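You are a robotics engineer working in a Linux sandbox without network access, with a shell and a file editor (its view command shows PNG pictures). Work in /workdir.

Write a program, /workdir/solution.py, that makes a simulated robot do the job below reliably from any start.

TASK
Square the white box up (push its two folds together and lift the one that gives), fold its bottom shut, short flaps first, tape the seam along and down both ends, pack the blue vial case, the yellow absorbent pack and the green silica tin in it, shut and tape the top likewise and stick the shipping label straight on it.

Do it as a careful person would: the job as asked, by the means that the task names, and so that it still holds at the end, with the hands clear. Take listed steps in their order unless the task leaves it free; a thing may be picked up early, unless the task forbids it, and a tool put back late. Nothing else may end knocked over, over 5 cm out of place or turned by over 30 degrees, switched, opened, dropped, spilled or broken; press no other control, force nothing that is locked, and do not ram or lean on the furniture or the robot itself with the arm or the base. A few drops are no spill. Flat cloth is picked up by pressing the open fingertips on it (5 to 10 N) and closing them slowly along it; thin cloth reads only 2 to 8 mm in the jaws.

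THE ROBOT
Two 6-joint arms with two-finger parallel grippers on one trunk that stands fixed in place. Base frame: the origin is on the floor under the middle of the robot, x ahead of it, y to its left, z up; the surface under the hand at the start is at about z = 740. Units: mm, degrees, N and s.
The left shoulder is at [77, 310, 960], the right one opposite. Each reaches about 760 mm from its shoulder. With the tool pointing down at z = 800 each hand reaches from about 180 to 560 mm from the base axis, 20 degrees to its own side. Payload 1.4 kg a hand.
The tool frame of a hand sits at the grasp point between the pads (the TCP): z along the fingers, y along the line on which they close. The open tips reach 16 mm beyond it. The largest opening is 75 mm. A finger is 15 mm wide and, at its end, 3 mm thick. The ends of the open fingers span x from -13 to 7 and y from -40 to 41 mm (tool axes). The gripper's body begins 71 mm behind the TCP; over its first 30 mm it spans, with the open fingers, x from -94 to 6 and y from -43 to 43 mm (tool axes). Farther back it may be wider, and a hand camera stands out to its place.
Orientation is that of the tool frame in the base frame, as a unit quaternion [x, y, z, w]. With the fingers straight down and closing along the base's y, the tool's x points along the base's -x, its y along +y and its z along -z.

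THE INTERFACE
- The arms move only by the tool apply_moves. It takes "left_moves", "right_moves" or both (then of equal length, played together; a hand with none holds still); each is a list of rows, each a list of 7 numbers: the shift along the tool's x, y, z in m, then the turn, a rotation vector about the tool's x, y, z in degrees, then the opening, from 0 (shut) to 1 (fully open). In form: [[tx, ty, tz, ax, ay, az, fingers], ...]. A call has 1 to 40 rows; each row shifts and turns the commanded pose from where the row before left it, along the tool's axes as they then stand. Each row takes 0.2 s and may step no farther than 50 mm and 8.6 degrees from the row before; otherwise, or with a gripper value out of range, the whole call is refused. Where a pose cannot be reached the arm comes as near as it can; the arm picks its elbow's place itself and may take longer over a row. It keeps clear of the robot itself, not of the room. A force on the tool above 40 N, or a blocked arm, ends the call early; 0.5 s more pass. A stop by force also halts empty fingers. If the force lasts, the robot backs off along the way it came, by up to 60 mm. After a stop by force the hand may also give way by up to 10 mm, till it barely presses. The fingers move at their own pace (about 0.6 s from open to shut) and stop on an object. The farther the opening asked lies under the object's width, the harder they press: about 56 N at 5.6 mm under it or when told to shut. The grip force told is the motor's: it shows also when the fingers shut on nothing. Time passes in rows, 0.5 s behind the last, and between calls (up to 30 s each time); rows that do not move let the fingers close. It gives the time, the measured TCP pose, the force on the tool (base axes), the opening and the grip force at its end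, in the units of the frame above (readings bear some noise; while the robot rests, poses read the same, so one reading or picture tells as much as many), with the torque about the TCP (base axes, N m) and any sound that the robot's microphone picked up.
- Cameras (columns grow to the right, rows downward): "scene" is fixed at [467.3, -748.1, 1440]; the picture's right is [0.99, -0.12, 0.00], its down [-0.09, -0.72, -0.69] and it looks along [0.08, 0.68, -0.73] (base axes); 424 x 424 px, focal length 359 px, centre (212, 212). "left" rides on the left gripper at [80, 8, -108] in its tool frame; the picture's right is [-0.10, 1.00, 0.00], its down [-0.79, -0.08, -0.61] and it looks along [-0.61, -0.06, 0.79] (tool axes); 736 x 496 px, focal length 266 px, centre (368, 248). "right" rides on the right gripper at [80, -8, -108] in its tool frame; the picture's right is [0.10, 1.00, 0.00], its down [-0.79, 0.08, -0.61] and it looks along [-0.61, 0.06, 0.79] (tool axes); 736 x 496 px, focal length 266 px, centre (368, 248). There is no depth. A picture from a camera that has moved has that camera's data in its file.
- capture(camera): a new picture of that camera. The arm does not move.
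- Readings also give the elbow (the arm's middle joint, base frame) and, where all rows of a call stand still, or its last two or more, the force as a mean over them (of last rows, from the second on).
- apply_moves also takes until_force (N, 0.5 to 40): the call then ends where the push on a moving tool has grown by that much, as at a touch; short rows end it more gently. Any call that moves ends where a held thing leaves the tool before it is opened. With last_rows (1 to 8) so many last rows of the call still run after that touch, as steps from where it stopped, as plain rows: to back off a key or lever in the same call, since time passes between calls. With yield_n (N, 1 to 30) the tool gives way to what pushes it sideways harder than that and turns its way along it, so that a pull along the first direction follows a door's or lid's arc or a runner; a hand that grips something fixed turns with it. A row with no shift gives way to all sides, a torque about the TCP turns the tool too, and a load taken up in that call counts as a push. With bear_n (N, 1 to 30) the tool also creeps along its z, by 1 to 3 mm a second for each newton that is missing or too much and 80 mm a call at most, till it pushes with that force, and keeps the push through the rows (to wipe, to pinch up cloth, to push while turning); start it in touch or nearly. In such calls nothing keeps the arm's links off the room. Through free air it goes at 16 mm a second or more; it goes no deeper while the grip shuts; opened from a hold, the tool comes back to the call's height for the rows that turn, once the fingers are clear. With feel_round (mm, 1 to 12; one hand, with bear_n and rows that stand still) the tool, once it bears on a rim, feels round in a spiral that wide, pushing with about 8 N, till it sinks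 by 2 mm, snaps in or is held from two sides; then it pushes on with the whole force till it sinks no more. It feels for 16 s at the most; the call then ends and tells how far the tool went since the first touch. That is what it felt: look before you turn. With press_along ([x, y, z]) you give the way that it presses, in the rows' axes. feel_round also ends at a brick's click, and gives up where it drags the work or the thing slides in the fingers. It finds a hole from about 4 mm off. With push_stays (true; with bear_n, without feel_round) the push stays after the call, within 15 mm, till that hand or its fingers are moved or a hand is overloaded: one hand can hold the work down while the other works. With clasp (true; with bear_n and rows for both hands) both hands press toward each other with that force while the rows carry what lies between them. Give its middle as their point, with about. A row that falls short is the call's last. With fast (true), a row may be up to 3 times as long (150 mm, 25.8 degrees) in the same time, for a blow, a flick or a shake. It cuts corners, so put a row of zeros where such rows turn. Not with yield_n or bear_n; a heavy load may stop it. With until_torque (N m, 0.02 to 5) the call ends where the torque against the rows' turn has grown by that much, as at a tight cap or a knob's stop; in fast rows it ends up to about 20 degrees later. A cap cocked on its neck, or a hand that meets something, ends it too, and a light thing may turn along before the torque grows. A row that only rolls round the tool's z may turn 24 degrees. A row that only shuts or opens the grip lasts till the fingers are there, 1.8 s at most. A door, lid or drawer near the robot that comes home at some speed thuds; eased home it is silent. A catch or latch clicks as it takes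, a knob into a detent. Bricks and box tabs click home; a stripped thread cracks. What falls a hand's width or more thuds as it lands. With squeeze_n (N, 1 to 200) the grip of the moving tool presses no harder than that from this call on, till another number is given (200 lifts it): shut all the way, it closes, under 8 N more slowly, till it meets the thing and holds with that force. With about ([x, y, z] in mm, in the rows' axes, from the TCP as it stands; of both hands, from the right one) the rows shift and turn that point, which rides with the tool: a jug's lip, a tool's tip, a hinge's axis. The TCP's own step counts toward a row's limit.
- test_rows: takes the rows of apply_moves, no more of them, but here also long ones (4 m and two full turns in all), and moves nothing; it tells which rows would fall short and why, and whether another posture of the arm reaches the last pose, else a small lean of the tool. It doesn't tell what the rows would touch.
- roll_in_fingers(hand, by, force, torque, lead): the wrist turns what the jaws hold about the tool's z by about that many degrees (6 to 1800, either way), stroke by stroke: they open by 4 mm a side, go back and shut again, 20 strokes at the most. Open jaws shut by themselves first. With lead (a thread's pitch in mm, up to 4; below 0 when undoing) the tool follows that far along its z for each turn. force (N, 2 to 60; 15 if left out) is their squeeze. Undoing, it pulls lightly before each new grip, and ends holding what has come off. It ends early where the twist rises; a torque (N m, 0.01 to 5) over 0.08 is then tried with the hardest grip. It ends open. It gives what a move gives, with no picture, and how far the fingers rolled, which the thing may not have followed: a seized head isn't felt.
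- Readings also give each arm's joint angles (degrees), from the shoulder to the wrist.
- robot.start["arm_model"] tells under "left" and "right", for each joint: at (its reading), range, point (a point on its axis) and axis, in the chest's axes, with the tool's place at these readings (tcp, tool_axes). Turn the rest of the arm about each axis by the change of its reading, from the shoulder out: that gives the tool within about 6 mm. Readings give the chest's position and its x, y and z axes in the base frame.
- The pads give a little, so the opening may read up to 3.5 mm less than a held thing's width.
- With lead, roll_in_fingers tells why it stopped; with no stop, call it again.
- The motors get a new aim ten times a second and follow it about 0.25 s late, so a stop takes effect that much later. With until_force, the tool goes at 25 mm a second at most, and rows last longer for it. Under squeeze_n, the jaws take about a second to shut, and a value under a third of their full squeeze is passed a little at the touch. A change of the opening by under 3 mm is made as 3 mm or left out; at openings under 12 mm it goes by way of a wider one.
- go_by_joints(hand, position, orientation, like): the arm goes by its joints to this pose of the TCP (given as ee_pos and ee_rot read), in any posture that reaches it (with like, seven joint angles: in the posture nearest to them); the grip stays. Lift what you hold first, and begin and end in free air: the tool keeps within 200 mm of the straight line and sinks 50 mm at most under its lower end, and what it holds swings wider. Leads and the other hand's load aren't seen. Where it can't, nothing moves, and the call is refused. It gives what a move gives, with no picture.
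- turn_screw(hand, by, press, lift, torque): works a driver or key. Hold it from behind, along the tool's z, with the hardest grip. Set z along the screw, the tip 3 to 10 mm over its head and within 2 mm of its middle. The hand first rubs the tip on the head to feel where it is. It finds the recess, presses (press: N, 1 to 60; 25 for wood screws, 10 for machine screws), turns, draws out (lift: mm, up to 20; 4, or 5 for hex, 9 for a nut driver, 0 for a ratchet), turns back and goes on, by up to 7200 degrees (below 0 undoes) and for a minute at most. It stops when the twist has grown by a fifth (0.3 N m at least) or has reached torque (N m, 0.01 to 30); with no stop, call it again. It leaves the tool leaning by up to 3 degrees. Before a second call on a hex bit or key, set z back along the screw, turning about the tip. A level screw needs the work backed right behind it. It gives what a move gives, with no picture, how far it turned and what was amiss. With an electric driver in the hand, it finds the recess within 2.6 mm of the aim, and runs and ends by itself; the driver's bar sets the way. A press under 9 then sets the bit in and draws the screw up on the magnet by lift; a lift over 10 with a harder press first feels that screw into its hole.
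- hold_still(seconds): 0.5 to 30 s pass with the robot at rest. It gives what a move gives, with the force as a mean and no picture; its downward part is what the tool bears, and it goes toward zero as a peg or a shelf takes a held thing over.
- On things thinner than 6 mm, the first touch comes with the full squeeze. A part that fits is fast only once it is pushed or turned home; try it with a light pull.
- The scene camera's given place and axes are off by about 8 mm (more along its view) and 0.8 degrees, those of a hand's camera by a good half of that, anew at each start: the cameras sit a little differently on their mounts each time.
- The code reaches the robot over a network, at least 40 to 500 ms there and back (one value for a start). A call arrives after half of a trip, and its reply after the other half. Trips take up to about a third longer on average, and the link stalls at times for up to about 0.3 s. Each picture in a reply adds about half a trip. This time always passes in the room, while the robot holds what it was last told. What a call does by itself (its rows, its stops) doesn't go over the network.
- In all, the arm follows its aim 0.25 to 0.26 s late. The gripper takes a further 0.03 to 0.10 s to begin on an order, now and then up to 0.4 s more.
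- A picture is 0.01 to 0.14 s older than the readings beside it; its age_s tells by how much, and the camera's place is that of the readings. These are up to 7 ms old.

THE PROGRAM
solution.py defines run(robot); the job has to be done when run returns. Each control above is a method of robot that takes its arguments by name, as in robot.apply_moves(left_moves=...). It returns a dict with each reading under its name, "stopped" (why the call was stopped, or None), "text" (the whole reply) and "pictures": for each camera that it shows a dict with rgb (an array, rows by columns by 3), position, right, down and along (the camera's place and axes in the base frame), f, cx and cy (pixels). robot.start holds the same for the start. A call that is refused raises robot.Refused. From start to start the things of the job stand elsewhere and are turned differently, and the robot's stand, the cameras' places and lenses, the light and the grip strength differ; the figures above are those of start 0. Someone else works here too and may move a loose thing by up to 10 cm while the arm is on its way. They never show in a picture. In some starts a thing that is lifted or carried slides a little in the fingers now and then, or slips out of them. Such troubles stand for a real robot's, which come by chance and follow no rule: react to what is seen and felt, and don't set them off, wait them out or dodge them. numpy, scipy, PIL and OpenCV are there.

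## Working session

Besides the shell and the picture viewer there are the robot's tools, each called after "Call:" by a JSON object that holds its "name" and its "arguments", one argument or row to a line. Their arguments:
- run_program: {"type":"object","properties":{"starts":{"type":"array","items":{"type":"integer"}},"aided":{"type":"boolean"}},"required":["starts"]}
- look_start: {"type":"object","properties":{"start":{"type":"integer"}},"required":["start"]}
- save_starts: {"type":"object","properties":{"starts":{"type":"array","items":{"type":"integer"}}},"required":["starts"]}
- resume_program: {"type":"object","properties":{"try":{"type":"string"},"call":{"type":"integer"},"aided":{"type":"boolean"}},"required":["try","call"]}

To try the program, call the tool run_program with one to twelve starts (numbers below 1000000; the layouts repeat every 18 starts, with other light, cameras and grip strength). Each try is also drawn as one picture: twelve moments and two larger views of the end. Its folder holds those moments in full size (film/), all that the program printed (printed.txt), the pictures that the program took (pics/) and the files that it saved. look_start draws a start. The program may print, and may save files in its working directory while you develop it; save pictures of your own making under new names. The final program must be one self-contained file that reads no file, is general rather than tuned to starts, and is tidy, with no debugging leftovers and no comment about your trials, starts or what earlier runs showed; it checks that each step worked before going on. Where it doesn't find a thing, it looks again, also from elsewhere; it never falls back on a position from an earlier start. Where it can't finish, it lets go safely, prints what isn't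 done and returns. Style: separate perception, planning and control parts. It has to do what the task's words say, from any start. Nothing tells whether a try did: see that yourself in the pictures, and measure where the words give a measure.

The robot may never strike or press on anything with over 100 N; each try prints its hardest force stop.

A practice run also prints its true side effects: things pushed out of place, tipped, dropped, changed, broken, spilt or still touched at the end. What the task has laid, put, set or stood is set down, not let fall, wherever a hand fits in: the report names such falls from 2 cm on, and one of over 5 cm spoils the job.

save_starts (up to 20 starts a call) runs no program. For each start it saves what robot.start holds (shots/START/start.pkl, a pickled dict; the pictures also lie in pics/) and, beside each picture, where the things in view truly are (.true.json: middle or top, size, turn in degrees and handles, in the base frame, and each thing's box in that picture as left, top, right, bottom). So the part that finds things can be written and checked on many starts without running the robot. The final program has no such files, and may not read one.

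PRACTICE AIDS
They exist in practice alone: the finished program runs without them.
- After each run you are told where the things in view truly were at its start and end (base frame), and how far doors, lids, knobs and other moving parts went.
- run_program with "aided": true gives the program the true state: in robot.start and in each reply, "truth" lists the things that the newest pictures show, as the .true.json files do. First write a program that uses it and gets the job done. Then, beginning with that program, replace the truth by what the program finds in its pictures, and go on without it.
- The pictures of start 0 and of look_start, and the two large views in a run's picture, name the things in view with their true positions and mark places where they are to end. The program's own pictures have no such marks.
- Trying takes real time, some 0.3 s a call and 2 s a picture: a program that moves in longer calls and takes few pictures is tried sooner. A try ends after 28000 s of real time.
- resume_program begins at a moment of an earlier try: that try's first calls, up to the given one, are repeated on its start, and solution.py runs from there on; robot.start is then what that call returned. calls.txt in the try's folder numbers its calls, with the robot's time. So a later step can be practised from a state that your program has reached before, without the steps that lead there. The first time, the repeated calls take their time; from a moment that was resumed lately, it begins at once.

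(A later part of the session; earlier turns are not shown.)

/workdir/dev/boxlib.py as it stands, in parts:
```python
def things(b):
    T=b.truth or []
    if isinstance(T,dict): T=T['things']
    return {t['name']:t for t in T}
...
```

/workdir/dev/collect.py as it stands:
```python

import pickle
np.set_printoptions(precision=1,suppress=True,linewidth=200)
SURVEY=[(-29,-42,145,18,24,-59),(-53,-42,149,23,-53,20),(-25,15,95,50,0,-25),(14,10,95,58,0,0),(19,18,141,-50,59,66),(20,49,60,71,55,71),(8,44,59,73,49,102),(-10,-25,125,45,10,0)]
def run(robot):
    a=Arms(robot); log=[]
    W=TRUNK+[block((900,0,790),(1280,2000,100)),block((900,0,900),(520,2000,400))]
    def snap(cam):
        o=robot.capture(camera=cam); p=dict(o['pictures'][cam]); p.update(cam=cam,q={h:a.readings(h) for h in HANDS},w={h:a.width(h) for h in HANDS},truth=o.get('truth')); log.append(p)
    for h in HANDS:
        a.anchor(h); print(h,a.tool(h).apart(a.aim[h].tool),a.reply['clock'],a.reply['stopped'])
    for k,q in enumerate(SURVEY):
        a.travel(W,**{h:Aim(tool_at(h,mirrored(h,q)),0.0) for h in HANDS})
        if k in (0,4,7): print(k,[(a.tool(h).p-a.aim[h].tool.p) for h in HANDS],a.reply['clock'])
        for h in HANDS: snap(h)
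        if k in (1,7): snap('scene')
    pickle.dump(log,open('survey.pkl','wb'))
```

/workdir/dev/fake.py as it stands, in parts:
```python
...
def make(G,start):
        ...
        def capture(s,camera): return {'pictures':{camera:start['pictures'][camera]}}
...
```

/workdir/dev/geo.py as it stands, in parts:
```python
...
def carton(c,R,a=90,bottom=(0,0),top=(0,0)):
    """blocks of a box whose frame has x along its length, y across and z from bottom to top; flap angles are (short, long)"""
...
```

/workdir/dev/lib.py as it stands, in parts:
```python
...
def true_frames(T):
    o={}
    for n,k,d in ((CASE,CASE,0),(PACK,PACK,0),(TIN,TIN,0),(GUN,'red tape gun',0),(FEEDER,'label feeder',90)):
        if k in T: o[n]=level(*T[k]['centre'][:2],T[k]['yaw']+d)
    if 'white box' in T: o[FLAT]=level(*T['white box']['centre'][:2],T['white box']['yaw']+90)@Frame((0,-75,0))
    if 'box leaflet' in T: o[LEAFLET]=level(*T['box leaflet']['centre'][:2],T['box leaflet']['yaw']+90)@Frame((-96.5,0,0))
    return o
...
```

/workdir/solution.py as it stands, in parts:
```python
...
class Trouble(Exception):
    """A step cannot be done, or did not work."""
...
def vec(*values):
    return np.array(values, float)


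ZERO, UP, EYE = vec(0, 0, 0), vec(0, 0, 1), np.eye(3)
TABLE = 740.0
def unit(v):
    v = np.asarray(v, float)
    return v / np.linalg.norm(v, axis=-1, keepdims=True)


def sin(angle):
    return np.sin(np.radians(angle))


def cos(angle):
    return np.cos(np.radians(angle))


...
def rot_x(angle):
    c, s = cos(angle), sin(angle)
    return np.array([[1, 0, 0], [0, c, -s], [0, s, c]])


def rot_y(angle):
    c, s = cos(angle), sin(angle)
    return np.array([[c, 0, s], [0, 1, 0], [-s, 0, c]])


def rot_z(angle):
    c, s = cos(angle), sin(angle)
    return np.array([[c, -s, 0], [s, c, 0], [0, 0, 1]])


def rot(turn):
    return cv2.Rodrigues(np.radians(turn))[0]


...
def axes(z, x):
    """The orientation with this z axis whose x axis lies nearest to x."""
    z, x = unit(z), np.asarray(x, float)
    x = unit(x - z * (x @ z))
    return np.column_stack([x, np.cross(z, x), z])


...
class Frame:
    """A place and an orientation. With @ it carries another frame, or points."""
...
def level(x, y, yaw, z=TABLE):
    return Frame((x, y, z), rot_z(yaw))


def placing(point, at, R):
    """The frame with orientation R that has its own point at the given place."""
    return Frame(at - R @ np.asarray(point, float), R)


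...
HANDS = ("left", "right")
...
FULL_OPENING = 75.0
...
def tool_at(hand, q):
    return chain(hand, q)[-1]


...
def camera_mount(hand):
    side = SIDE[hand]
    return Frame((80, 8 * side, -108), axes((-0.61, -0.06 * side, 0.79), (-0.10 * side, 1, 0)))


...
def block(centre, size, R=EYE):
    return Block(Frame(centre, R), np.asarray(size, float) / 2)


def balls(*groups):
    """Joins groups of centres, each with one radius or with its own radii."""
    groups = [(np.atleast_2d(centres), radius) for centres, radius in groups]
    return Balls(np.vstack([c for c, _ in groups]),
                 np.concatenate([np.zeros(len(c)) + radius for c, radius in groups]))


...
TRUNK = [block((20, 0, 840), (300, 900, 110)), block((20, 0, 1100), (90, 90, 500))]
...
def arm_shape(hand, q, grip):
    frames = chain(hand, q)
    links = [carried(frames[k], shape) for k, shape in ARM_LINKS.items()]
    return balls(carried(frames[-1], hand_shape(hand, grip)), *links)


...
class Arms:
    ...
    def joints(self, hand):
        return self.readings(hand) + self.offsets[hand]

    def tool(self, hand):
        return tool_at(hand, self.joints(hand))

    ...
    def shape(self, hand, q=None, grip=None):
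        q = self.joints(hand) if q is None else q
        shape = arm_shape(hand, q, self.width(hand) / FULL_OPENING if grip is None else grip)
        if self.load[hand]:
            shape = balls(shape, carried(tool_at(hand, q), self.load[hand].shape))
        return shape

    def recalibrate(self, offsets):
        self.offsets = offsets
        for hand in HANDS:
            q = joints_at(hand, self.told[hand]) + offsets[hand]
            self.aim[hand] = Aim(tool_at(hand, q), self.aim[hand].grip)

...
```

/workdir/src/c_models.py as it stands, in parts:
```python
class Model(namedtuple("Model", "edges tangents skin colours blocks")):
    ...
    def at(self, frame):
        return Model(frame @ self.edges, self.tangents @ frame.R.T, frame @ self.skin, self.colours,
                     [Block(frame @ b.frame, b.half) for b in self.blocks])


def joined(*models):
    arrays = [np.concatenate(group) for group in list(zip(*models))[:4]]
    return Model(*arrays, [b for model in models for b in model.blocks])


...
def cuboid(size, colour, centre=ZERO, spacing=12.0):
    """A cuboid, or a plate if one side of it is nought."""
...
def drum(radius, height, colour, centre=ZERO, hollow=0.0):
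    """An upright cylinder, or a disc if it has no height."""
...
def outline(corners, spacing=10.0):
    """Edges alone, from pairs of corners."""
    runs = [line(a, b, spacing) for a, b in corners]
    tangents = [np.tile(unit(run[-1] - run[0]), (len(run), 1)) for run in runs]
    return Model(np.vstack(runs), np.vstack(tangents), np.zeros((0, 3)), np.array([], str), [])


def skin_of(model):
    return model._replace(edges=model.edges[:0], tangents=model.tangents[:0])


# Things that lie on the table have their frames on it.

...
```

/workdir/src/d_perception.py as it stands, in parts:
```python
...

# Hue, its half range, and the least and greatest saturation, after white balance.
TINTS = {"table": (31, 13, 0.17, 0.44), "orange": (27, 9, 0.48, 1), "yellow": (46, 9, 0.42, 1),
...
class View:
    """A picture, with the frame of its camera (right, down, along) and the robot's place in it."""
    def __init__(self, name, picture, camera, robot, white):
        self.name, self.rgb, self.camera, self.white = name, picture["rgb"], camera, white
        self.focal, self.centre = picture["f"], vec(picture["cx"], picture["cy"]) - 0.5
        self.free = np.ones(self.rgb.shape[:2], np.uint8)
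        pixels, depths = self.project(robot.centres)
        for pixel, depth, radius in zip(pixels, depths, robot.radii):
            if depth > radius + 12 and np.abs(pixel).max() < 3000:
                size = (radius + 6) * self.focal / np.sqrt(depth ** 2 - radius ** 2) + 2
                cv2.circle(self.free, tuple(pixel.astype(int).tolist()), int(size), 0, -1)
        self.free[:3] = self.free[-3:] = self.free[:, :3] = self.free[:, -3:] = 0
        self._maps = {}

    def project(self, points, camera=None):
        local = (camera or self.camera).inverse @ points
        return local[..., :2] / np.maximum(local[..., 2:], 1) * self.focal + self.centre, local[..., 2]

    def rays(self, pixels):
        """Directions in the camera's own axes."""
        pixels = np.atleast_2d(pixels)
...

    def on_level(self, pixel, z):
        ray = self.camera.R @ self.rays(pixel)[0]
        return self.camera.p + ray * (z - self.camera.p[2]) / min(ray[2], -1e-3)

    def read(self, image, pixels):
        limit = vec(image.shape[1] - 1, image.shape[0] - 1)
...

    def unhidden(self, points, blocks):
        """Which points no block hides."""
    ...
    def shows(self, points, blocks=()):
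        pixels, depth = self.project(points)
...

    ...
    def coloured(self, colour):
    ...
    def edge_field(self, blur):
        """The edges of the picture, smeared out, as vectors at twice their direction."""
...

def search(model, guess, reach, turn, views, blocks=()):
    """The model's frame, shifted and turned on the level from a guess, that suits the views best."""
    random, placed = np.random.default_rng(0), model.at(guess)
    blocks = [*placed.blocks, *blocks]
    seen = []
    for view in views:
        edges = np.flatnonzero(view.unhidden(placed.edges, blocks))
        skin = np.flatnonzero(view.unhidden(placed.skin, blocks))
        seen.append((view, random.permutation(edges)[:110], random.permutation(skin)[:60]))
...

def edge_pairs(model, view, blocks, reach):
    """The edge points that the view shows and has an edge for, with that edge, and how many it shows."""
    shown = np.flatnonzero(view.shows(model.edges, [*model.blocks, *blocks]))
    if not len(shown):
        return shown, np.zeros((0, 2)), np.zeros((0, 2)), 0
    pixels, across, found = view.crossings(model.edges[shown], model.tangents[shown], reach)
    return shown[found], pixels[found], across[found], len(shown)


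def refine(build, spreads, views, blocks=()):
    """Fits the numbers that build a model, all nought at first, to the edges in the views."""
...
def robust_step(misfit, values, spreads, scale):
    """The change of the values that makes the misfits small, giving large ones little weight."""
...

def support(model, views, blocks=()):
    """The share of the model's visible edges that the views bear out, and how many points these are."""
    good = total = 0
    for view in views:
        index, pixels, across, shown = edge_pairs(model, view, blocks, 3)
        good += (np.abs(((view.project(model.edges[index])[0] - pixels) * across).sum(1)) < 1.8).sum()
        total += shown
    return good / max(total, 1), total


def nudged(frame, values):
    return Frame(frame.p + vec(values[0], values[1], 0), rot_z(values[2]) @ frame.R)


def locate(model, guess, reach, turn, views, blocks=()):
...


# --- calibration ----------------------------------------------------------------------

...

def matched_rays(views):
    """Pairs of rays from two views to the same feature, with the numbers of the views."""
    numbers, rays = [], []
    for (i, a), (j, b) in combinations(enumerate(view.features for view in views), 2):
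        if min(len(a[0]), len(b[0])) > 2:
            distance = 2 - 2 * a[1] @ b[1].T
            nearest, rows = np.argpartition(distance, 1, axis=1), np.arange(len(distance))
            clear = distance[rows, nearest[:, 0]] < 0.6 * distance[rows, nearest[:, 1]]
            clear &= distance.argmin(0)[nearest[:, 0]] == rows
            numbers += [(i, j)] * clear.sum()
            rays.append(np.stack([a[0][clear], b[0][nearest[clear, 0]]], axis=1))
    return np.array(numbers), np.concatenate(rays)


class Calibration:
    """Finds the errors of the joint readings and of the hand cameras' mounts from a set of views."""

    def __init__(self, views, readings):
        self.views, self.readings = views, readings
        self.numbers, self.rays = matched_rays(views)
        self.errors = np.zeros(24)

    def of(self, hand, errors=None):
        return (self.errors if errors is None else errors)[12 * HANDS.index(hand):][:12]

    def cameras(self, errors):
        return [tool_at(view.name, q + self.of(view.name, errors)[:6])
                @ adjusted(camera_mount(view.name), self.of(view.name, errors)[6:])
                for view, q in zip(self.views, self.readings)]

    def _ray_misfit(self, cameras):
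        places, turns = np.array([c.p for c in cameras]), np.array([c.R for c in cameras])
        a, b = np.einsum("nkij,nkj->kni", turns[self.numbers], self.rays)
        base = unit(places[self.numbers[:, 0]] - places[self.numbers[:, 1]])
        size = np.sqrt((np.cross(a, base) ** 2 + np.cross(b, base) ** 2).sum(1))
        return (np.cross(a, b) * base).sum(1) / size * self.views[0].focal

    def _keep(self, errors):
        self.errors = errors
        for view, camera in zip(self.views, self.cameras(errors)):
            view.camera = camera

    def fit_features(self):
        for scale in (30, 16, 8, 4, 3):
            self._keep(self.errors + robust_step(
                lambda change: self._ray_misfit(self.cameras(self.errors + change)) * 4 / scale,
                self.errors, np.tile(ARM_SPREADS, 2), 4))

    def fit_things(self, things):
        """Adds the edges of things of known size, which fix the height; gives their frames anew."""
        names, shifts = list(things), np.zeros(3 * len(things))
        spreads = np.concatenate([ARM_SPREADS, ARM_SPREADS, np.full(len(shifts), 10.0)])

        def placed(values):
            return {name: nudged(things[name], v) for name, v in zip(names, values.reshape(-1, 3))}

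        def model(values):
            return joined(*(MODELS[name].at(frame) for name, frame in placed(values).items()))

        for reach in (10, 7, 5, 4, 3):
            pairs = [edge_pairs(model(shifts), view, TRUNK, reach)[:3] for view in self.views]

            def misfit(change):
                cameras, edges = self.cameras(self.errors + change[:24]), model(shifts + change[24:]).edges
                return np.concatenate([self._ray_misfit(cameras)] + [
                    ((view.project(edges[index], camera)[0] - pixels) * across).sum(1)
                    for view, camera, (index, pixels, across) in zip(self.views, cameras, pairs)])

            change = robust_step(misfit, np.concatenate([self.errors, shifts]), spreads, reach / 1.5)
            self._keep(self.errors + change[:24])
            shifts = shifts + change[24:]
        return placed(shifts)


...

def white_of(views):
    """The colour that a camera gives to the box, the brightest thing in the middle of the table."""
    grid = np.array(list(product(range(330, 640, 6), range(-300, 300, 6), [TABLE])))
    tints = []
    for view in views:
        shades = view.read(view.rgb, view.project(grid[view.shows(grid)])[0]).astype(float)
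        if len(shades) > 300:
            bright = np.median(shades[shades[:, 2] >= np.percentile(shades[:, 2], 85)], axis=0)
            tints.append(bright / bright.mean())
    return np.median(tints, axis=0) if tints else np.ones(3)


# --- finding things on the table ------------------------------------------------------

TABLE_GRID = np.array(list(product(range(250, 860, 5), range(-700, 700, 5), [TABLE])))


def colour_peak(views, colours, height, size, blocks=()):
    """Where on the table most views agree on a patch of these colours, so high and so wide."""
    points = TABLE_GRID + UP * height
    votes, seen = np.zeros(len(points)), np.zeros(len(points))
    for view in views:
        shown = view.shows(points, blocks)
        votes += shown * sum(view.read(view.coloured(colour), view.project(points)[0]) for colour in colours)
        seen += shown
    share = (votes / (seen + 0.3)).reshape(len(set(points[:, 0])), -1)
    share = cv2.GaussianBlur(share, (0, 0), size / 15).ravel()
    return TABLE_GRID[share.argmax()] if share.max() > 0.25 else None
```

View /workdir/v/a.png

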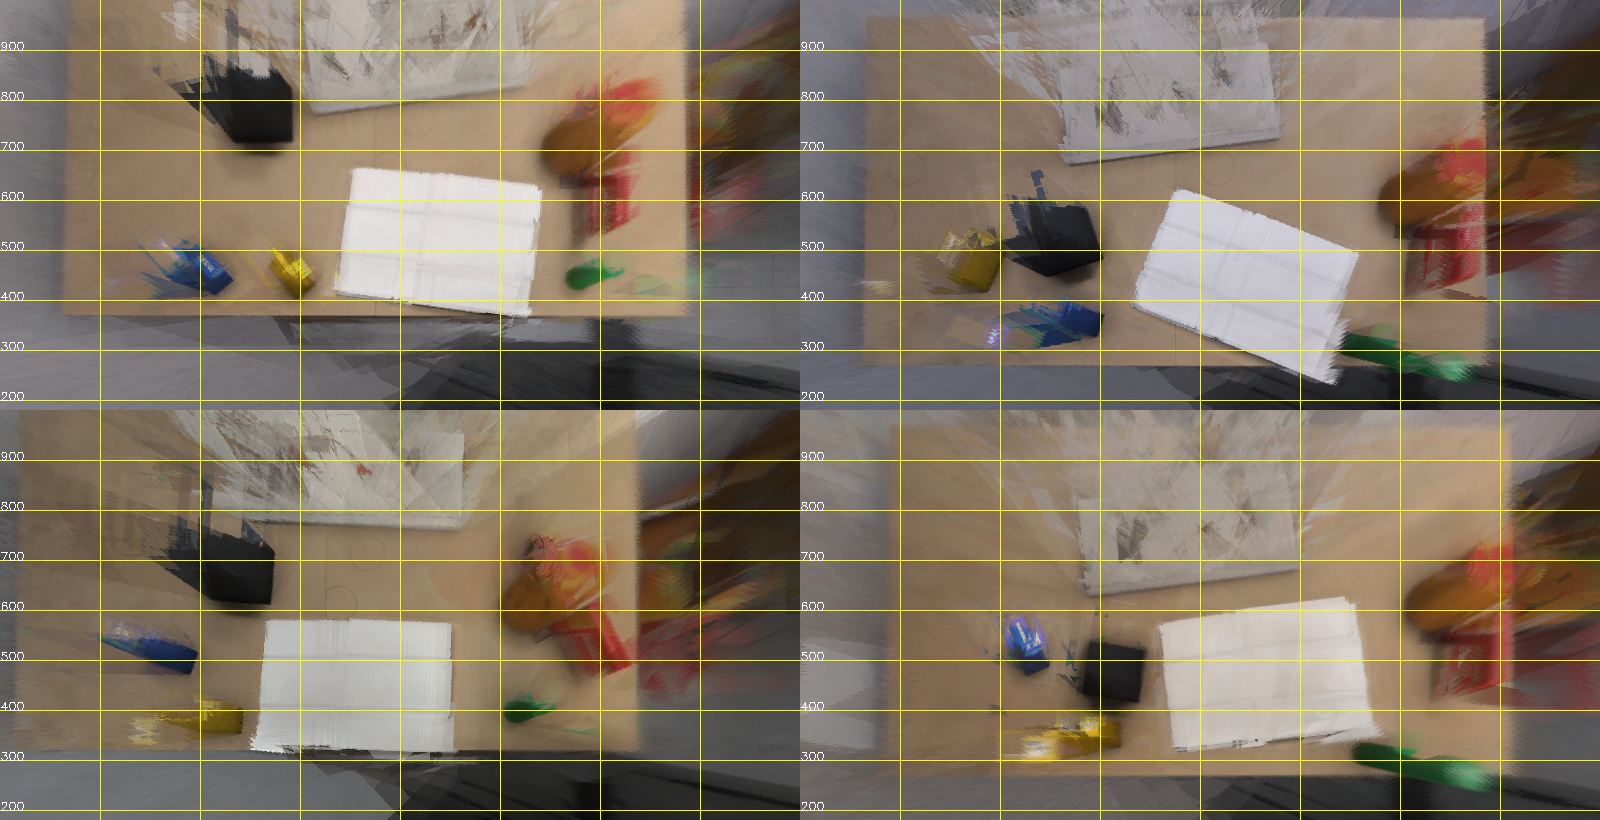

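```bash
cd /workdir/src; python3 - <<'E'
s=open('c_models.py').read()
s=s[:s.index('# Things that lie on the table have')]+'''def fingers_model():
    """The outline of the open fingers as their own camera sees it, in the tool's axes."""
    edges = vec(((3.3, 3.6, 16), (7.7, 6.2, -16)), ((7.7, 6.7, -18), (7.7, 17.6, -43)),
                ((-11.3, 1.2, 16), (-31.3, 0.5, -17)), ((3.7, 1.4, 18), (-8.3, 1.2, 18)))
    edges = edges + vec(0, FULL_OPENING / 2, 0)
    return outline([*edges, *(edges * vec(1, -1, 1))], 3)


# --- things that lie on the table; their frames are on it -----------------------------

CASE, PACK, TIN = "blue vial case", "yellow absorbent pack", "green silica tin"
GUN, FEEDER, LEAFLET, FLAT, BOX = "tape gun", "label feeder", "leaflet", "flat box", "box"
ITEM_SIZE = {CASE: vec(85, 50, 38), PACK: vec(90, 52, 30), TIN: vec(48, 48, 36)}
LABEL_SIZE, LABEL_PLACE = vec(114, 76, 0), vec(-25.7, 0, 75.5)
ROLLER, ROLLER_RADIUS, HANDLE = vec(104.5, -59.5, 29), 12.0, vec(-125, -27.5, 29)


def flat_box_model():
    """Its x lies along the folds, and the fold that gives is at y = -185."""
    corners = []
    for side in (-1, 1):
        corners += [((126.8 * side, -178, 13), (126.8 * side, 28, 13)),
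                    ((123 * side, 43, 12.7), (123 * side, 178, 7.8)),
                    ((58 * side, -183.5, 13), (120 * side, -183.5, 13)),
                    ((56 * side, 182.7, 7.8), (118 * side, 182.7, 7.8))]
    return joined(outline(corners), skin_of(cuboid((246, 366, 0), "white", (0, 0, 7), 14)))


def gun_model():
    """The gun lies on its side, with its x from the handle toward the roller."""
    return joined(cuboid((129, 22, 28), "red", HANDLE, 9), drum(ROLLER_RADIUS, 48, "dark", ROLLER),
                  drum(54, 48, "orange", (0, 0, 30), hollow=38), drum(38, 0, "red", (0, 0, 54)))


MODELS = {
    CASE: cuboid(ITEM_SIZE[CASE], "blue", (0, 0, 19), 7),
    PACK: cuboid(ITEM_SIZE[PACK], "yellow", (0, 0, 15), 7),
    TIN: drum(24, 36, "green", (0, 0, 18)),
    GUN: gun_model(),
    FEEDER: joined(cuboid((107, 118, 73), "dark", (4.7, 0, 36.5)), cuboid(LABEL_SIZE, "white", LABEL_PLACE, 6)),
    LEAFLET: cuboid((282, 420, 0), "grey", spacing=20).at(placing((-141, 0, 0), ZERO, rot_y(-70))),
    FLAT: flat_box_model(),
}


# --- the box, once it is open ---------------------------------------------------------

HALF_LENGTH, HALF_WIDTH, FLAP = 112.0, 77.0, 75.0
SHORT_HINGE, LONG_HINGE, LID = 47.0, 51.0, 54.0
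WALL_PLATES = [cuboid((2 * HALF_WIDTH, 0, 2 * SHORT_HINGE), "grey"), cuboid((2 * HALF_LENGTH, 0, 2 * LONG_HINGE), "grey")]
FLAP_PLATES = [cuboid((2 * half - 8, 0, FLAP), "grey", UP * FLAP / 2) for half in (HALF_WIDTH, HALF_LENGTH)]
UPRIGHT, SHUT = (0.0, 0.0, 0.0, 0.0), (90.0, 90.0, 90.0, 90.0)


@dataclass(frozen=True)
class Carton:
    """The box. Its x runs along its length to the left and its z to the end that is worked on.

    place: the frame on the table under its middle, with x along the box
    tip: 0 with that end up, 90 with it toward the robot, 180 with it down
    lean: how far the walls are out of square
    flaps: how far that end's left, right, near and far flaps are folded in
    """
    place: Frame
    tip: float = 0.0
    lean: float = 0.0
    flaps: tuple = UPRIGHT
    bottom_shut: bool = False

    @cached_property
    def attitude(self):
        below = LID if self.bottom_shut and self.tip < 90 else LONG_HINGE + FLAP
        height = (2 + (HALF_WIDTH - 2) * cos(self.lean)) * abs(sin(self.tip)) + below * abs(cos(self.tip))
        return Frame(UP * height, rot_x(-self.tip))

    @property
    def frame(self):
        return self.place @ self.attitude

    @property
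    def top(self):
        """The frame in the middle of the shut flaps of a standing box."""
        return self.frame @ Frame(UP * LID)

    @cached_property
    def form(self):
        across = vec(sin(self.lean), cos(self.lean), 0)
        walls = (((HALF_LENGTH, 0, 0), -90 - self.lean, 0), ((-HALF_LENGTH, 0, 0), 90 - self.lean, 0),
                 (across * HALF_WIDTH, 0, 1), (-across * HALF_WIDTH, 180, 1))
        parts = []
        for (middle, yaw, kind), angle in zip(walls, self.flaps):
            wall, hinge = Frame(middle, rot_z(yaw)), UP * (SHORT_HINGE, LONG_HINGE)[kind]
            parts += [WALL_PLATES[kind].at(wall), FLAP_PLATES[kind].at(wall @ Frame(hinge, rot_x(angle))),
                      FLAP_PLATES[kind].at(wall @ Frame(-hinge, rot_x(180 - 90 * self.bottom_shut)))]
        return joined(*parts).at(self.attitude)

    @cached_property
    def model(self):
        return self.form.at(self.place)

    def moved(self, x, y, yaw):
        return replace(self, place=level(x, y, yaw))
'''
open('c_models.py','w').write(s)

s=open('d_perception.py').read()
a=s.index('def search('); b=s.index('def edge_pairs')
s=s[:a]+'''def edge_match(view, points, tangents, blur):
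    """How well the picture has an edge, running the same way, at each point."""
    pixels = view.project(points)[0]
    x, y = np.moveaxis(unit(view.project(points + tangents)[0] - pixels + 1e-9), -1, 0)
    field = view.read(view.edge_field(blur), pixels)
    return np.minimum(field[..., 0] * (x * x - y * y) + field[..., 1] * 2 * x * y, 1)


def skin_match(view, points, colours, blur):
    """How well the picture has the right colour at each point."""
    pixels, match = view.project(points)[0], np.zeros(points.shape[:-1])
    for colour in set(colours):
        match[..., colours == colour] = view.read(view.likeness(colour, blur), pixels[..., colours == colour, :])
    return match


def agreement(model, views, blocks=(), blur=1):
    """A score by which to choose among models of the same thing."""
    blocks, total = [*model.blocks, *blocks], 0.0
    for view in views:
        edges, skin = view.shows(model.edges, blocks), view.shows(model.skin, blocks)
        total += (edge_match(view, model.edges[edges], model.tangents[edges], blur) - 0.2).sum()
        total += np.minimum(skin_match(view, model.skin[skin], model.colours[skin], blur), 0.2).sum()
    return total


def search(model, guess, reach, turn, views, blocks=()):
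    """The model's frame, shifted and turned on the level from a guess, that suits the views best."""
    random, placed = np.random.default_rng(0), model.at(guess)
    blocks = [*placed.blocks, *blocks]
    seen = [(view, *(random.permutation(np.flatnonzero(view.unhidden(points, blocks)))[:most]
                     for points, most in ((placed.edges, 120), (placed.skin, 60)))) for view in views]

    def score(trials, blur):
        turns, total = np.array([rot_z(-angle) for angle in trials[:, 2]]), np.zeros(len(trials))
        places = (guess.p + trials * vec(1, 1, 0))[:, None]
        for view, edges, skin in seen:
            total += edge_match(view, places + (placed.edges[edges] - guess.p) @ turns,
                                placed.tangents[edges] @ turns, blur).sum(1)
            total += skin_match(view, places + (placed.skin[skin] - guess.p) @ turns, placed.colours[skin], blur).sum(1)
        return total

    limits = vec(reach, reach, turn)
    width = limits / 4
    trials = np.vstack([ZERO, random.uniform(-1, 1, (200 + 8 * int(reach + turn), 3)) * limits])
    for blur in (7, 4, 4, 2, 1):
        best = trials[np.argsort(-score(trials, blur))[:10]]
        trials = np.vstack([best, np.repeat(best, 16, 0) + random.normal(0, 1, (160, 3)) * width])
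        width = width / 2
    return nudged(guess, best[0])


'''+s[b:]
a=s.index('def support('); b=s.index('def nudged')
s=s[:a]+'''def is_seen(model, views, blocks=()):
    """Whether the views bear the model out, both by its edges and by its colours."""
    blocks, misses, shown, likeness = [*model.blocks, *blocks], [], 0, []
    for view in views:
        index, pixels, across, count = edge_pairs(model, view, blocks, 4)
        misses += list(np.abs(((view.project(model.edges[index])[0] - pixels) * across).sum(1)))
        shown += count
        skin = view.shows(model.skin, blocks)
        likeness += list(skin_match(view, model.skin[skin], model.colours[skin], 1))
    return shown >= 25 and (np.array(misses) < 2.5).sum() > 0.55 * shown and np.sum(likeness) > 0.3 * len(likeness)


'''+s[b:]
a=s.index('# --- calibration'); b=s.index('def matched_rays')
s=s[:a]+'''def fit_carton(guess, reach, turn, views, blocks):
    """The box near a guess, with the lean of its walls and the angles of its flaps."""
    leans = [guess.lean]
    if guess.tip == 90 and not guess.bottom_shut:
        leans = [guess.lean + change for change in (-12, 0, 12, 24, 36)]
    cartons = [replace(guess, lean=lean) for lean in leans]
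    cartons = [replace(c, place=locate(c.form, c.place, reach, turn, views, blocks)) for c in cartons]
    found = max(cartons, key=lambda c: agreement(c.model, views, blocks))
    for k in np.flatnonzero(np.isin(guess.flaps, (0, 90), invert=True)):
        cartons = [replace(found, flaps=tuple(found.flaps + np.eye(4)[k] * change)) for change in range(-24, 25, 4)]
        found = max(cartons, key=lambda c: agreement(c.model, views, blocks))

    def build(values):
        return replace(found, place=nudged(found.place, values), lean=found.lean + values[3],
                       flaps=tuple(found.flaps + values[4:] * np.isin(guess.flaps, (0, 90), invert=True)))

    spreads = (6, 6, 4, 0.01 if guess.bottom_shut or guess.flaps == SHUT else 4, 4, 4, 4, 4)
    return build(refine(lambda values: build(values).model, spreads, views, blocks))


# --- calibration ----------------------------------------------------------------------

# How far an arm's joint readings and its camera's place and turn may be off, and how much
# further the camera may stray in any one posture.
ARM_SPREADS = vec(0.7, 0.6, 0.6, 1.5, 2, 2.5, 0.8, 0.8, 1.5, 0.3, 0.3, 0.3)
STRAY_SPREADS = vec(1.2, 1.2, 1.2, 0.18, 0.18, 0.18)


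def adjusted(frame, values):
    return frame @ Frame(values[:3], rot(values[3:]))


def align_camera(views, model, spreads, blocks=()):
    """The true frame of the camera that took these views, from a model whose place is known."""
    given = views[0].camera

    def score(values):
        for view in views:
            view.camera = adjusted(given, values)
        return sum(edge_match(view, model.edges, model.tangents, 2).sum() for view in views)

    values = max(np.random.default_rng(0).normal(0, 1.3, (600, 6)) * spreads, key=score)
    for reach in (6, 4, 3, 3):
        score(values)
        pairs = [(view, *edge_pairs(model, view, blocks, reach)[:3]) for view in views]

        def misfit(change):
            camera = adjusted(given, values + change)
            return 2 * np.concatenate([((view.project(model.edges[index], camera)[0] - pixels) * across).sum(1)
                                       for view, index, pixels, across in pairs])

        values = values + robust_step(misfit, values, spreads, reach)
    score(values)
    return views[0].camera


def mount_from_fingers(hand, views):
    """Where a hand's camera sits, from the open fingers, which alone stay put in its pictures."""
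    blend = np.percentile([view.rgb for view in views], 70, axis=0).astype(np.uint8)
    view = View(hand, {**views[0].picture, "rgb": blend}, camera_mount(hand), balls(), views[0].white)
    return align_camera([view], fingers_model(), vec(3, 3, 5.5, 0.3, 0.3, 0.3))


'''+s[b:]
a=s.index('class Calibration'); b=s.index('def white_of')
s=s[:a]+'''class Calibration:
    """Finds the errors of the joint readings from the hands' views of the same features and things."""

    def __init__(self, views, readings, mounts):
        self.views, self.readings, self.mounts = views, readings, mounts
        self.numbers, self.rays = matched_rays(views)
        self.errors = np.zeros(24 + 6 * len(views))
        self.spreads = np.concatenate([ARM_SPREADS, ARM_SPREADS, np.tile(STRAY_SPREADS, len(views))])

    def result(self, hand, errors=None):
        """The offsets of the arm's joints and the mount of its camera."""
        own = (self.errors if errors is None else errors)[12 * HANDS.index(hand):][:12]
        return own[:6], adjusted(self.mounts[hand], own[6:])

    def _cameras(self, errors):
        arms = {hand: self.result(hand, errors) for hand in HANDS}
        return [adjusted(tool_at(view.name, q + arms[view.name][0]) @ arms[view.name][1], stray)
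                for view, q, stray in zip(self.views, self.readings, errors[24:].reshape(-1, 6))]

    def _ray_misfit(self, cameras):
        places, turns = np.array([c.p for c in cameras]), np.array([c.R for c in cameras])
        a, b = np.einsum("nkij,nkj->kni", turns[self.numbers], self.rays)
        base = unit(places[self.numbers[:, 0]] - places[self.numbers[:, 1]])
        size = np.sqrt((np.cross(a, base) ** 2 + np.cross(b, base) ** 2).sum(1))
        return (np.cross(a, b) * base).sum(1) / size * self.views[0].focal

    def _correct(self, change):
        self.errors = self.errors + change
        for view, camera in zip(self.views, self._cameras(self.errors)):
            view.camera = camera

    def fit_features(self):
        for scale in (30, 14, 6, 3):
            self._correct(robust_step(lambda change: self._ray_misfit(self._cameras(self.errors + change)) * 4 / scale,
                                      self.errors, self.spreads, 4))

    def fit_things(self, things):
        """Adds the edges of things of known size, which fix the height; gives their frames anew."""
        shifts, count = np.zeros(3 * len(things)), len(self.errors)

        def placed(values):
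            return {name: nudged(frame, v) for (name, frame), v in zip(things.items(), values.reshape(-1, 3))}

        def model(values):
            return joined(*(MODELS[name].at(frame) for name, frame in placed(values).items()))

        for reach in (9, 6, 4, 3, 3):
            pairs = [edge_pairs(model(shifts), view, TRUNK, reach)[:3] for view in self.views]

            def misfit(change):
                cameras, edges = self._cameras(self.errors + change[:count]), model(shifts + change[count:]).edges
                return np.concatenate([3 * self._ray_misfit(cameras)] + [
                    1.5 * ((view.project(edges[index], camera)[0] - pixels) * across).sum(1)
                    for view, camera, (index, pixels, across) in zip(self.views, cameras, pairs)])

            change = robust_step(misfit, np.concatenate([self.errors, shifts]),
                                 np.concatenate([self.spreads, np.full(len(shifts), 20)]), reach)
            self._correct(change[:count])
            shifts = shifts + change[count:]
        return placed(shifts)


'''+s[b:]
s=s.replace('''    return np.array(numbers), np.concatenate(rays)''','''    every = len(numbers) // 3000 + 1
    return np.array(numbers)[::every], np.concatenate(rays)[::every]''')
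s=s.replace('''        self.name, self.rgb, self.camera, self.white = name, picture["rgb"], camera, white
''','''        self.name, self.picture, self.rgb = name, picture, picture["rgb"]
        self.camera, self.white = camera, white
''')
s=s[:s.index('# --- finding things')]+'''# --- finding things on the table ------------------------------------------------------

GRID_X, GRID_Y = np.arange(220, 900, 5), np.arange(-760, 800, 5)
GRID = np.array(list(product(GRID_X, GRID_Y, [TABLE]))).reshape(len(GRID_X), len(GRID_Y), 3)
# By which colours, at what height and over what width a thing is first made out, and how far
# from there and from straight it is then sought.
CLUES = {FLAT: (["white"], 9, 250, 50, 45), CASE: (["blue"], 15, 60, 30, 90), PACK: (["yellow"], 12, 60, 30, 90),
         TIN: (["green"], 15, 40, 30, 1), GUN: (["orange", "red"], 30, 110, 30, 180),
         FEEDER: (["dark"], 0, 100, 60, 45), LEAFLET: (["grey"], 0, 250, 130, 20),
         BOX: (["grey"], 0, 160, 70, 45)}


def colour_map(views, colours, height):
    """For each spot of the grid, the share of the views in which it has one of these colours."""
    points = GRID.reshape(-1, 3) + UP * height
    votes, seen = np.zeros(len(points)), np.zeros(len(points))
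    for view in views:
        shown, pixels = view.shows(points, TRUNK), view.project(points)[0]
        votes += shown * sum(view.read(view.coloured(colour), pixels) for colour in colours)
        seen += shown
    return (votes / (seen + 0.3)).reshape(GRID.shape[:2])


class Bench:
    """What is known of the table and of the things on it."""

    def __init__(self):
        self.things, self.carton = {}, None
        self.near, self.right, self.left = GRID_X[0], GRID_Y[0], GRID_Y[-1]

    @property
    def table(self):
        return block((self.near + 400, (self.left + self.right) / 2, TABLE - 50), (800, self.left - self.right, 100))

    def blocks(self, *without):
        """Everything that stands on the table, and the trunk."""
        models = [MODELS[name].at(frame) for name, frame in self.things.items() if name not in without]
        if self.carton and BOX not in without:
            models.append(self.carton.model)
        return TRUNK + [b for model in models for b in model.blocks]

    def is_over_table(self, points, margin=0.0):
        x, y = points[..., 0], points[..., 1]
        return (x > self.near + margin) & (y > self.right + margin) & (y < self.left - margin)

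    def measure_table(self, views):
        bare = colour_map(views, ["table"], 0) > 0.45
        rows, columns = np.flatnonzero(bare.sum(1) > 30), np.flatnonzero(bare.sum(0) > 12)
        if not len(rows) or not len(columns):
            raise Trouble("the table is not to be seen")
        self.near, self.right, self.left = GRID_X[rows[0]], GRID_Y[columns[0]], GRID_Y[columns[-1]]

    def spot(self, name, views):
        """Where on the table the thing's colours show best, if anywhere."""
        colours, height, width = CLUES[name][:3]
        within = self.is_over_table(GRID, 25 * (name in (FEEDER, LEAFLET, BOX)))
        if name in (FLAT, BOX, LEAFLET):
            within &= (GRID[..., 0] > 700) if name == LEAFLET else (GRID[..., 0] < 640)
        share = cv2.GaussianBlur(colour_map(views, colours, height) * within, (0, 0), width / 15)
        return GRID.reshape(-1, 3)[share.argmax()] if share.max() > 0.2 else None

    def find(self, name, views, checked=True):
        """Looks for a thing where it was last seen, then anywhere; tells whether it was found."""
        model, blocks = MODELS[name], self.blocks(name)

        def guesses():
            if name in self.things:
                yield self.things[name], 15, 1 if name == TIN else 8
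            spot = self.spot(name, views)
            if spot is not None:
                yield level(750 if name == LEAFLET else spot[0], spot[1], 0), *CLUES[name][3:]

        for guess in guesses():
            frame = locate(model, *guess, views, blocks)
            if not checked or is_seen(model.at(frame), views, blocks):
                self.things[name] = frame
                return True
        return False

    def find_carton(self, views, *others):
        """Looks for the box as it is expected, then anywhere, also in the other states given."""
        blocks, expected = self.blocks(BOX), self.carton

        def guesses():
            yield [expected], 22, 8
            yield [expected, *others], 70, 25
            spot = self.spot(BOX, views)
            if spot is not None:
                yield [c.moved(*spot[:2], c.place.yaw) for c in (expected, *others)], *CLUES[BOX][3:]

        for cartons, reach, turn in guesses():
            found = max((fit_carton(carton, reach, turn, views, blocks) for carton in cartons),
                        key=lambda carton: agreement(carton.model, views, blocks))
            if is_seen(found.model, views, blocks):
                self.carton = found
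                return True
        return False


class Eyes:
    """Takes pictures and knows where the cameras truly are."""

    def __init__(self, robot, arms):
        self.robot, self.arms = robot, arms
        self.mounts = {hand: camera_mount(hand) for hand in HANDS}
        self.white = {name: np.ones(3) for name in CAMERAS}
        self.scene = None

    def look(self, *names):
        robot = balls(*(arm_shape(hand, self.arms.joints(hand), self.arms.width(hand) / FULL_OPENING)
                        for hand in HANDS))
        views = []
        for name in names or CAMERAS:
            picture = self.robot.capture(camera=name)["pictures"][name]
            if name in HANDS:
                camera = self.arms.tool(name) @ self.mounts[name]
            else:
                camera = self.scene or Frame(picture["position"], axes(picture["along"], picture["right"]))
            views.append(View(name, picture, camera, robot, self.white[name]))
        return views

    def calibrate(self, views, readings, bench):
        """From the survey's views and the joint readings that go with those of the hands."""
        of = {name: [view for view in views if view.name == name] for name in CAMERAS}
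        self.white = {name: white_of(of[name]) for name in CAMERAS}
        for view in views:
            view.white = self.white[view.name]
        close = [view for view in views if view.name in HANDS]
        fit = Calibration(close, readings, {hand: mount_from_fingers(hand, of[hand]) for hand in HANDS})
        fit.fit_features()
        for name in (FLAT, CASE, PACK, TIN):
            bench.find(name, close[::3], checked=False)
        if FLAT not in bench.things:
            raise Trouble("the flat box is not to be seen")
        bench.things = fit.fit_things(bench.things)
        self.mounts = {hand: fit.result(hand)[1] for hand in HANDS}
        self.arms.recalibrate({hand: fit.result(hand)[0] for hand in HANDS})
        bench.measure_table(close)
        for name in (GUN, FEEDER, LEAFLET):
            bench.find(name, close)
        known = joined(*(MODELS[name].at(frame) for name, frame in bench.things.items() if name != LEAFLET))
        self.scene = align_camera(of["scene"], known, vec(6, 6, 10, 0.7, 0.7, 0.7), TRUNK)
'''
s=s.replace('''# Hue, its half range''','''CAMERAS = (*HANDS, "scene")

# Hue, its half range''')
s=s.replace('''    def on_level(self, pixel, z):
        ray = self.camera.R @ self.rays(pixel)[0]
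        return self.camera.p + ray * (z - self.camera.p[2]) / min(ray[2], -1e-3)

''','')
s=s.replace("camera_mount(hand), balls(), views[0].white)","camera_mount(hand), None, views[0].white)")
s=s.replace('''        pixels, depths = self.project(robot.centres)
        for pixel, depth, radius in zip(pixels, depths, robot.radii):''','''        for pixel, depth, radius in zip(*self.project(robot.centres), robot.radii) if robot else ():''')
open('d_perception.py','w').write(s)
E
cd /workdir; sed -i "s/((CASE,CASE,0),(PACK,PACK,0),(TIN,TIN,0),(GUN,'red tape gun',0),(FEEDER,'label feeder',90))/((CASE,CASE,0),(PACK,PACK,0),(TIN,TIN,0),(GUN,'red tape gun',0),(FEEDER,'label feeder',90))/; s/    if 'white box' in T: o\[FLAT\]/    if GUN in o: o[GUN]=o[GUN]@Frame((37.5,8.5,0))\n    if 'white box' in T: o[FLAT]/" dev/lib.py
sed -i 's/(19,18,141,-50,59,66),(20,49,60,71,55,71),(8,44,59,73,49,102),/(16,10,104,29,63,99),(-55,-15,111,70,-19,95),(30,30,103,62,60,-81),/; s/mirrored(h,q)),0.0)/mirrored(h,q)),1.0)/; s/^    for h in HANDS:$/    for h in HANDS:/; s/; print(h,a.tool.*$//; /if k in (0,4,7)/d' dev/collect.py; echo "    print([k for k in robot.capture(camera='scene') if k[:4] not in('righ')])" >> dev/collect.py
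cat src/a_*.py src/b_*.py src/e_*.py src/f_*.py dev/collect.py > solution.py; cd /tmp; python3 - <<'E'
import sys,runpy,pickle,time; sys.path.insert(0,'/workdir/dev'); import fake
G=runpy.run_path('/workdir/solution.py')
for n in (0,13,16):
    t=time.time(); G['run'](fake.make(G,pickle.load(open(f'/workdir/shots/{n}/start.pkl','rb')))); print(time.time()-t)
E
```

```text
['pictures']
1.1225059032440186
['pictures']
0.9658308029174805
['pictures']
0.7465531826019287
```

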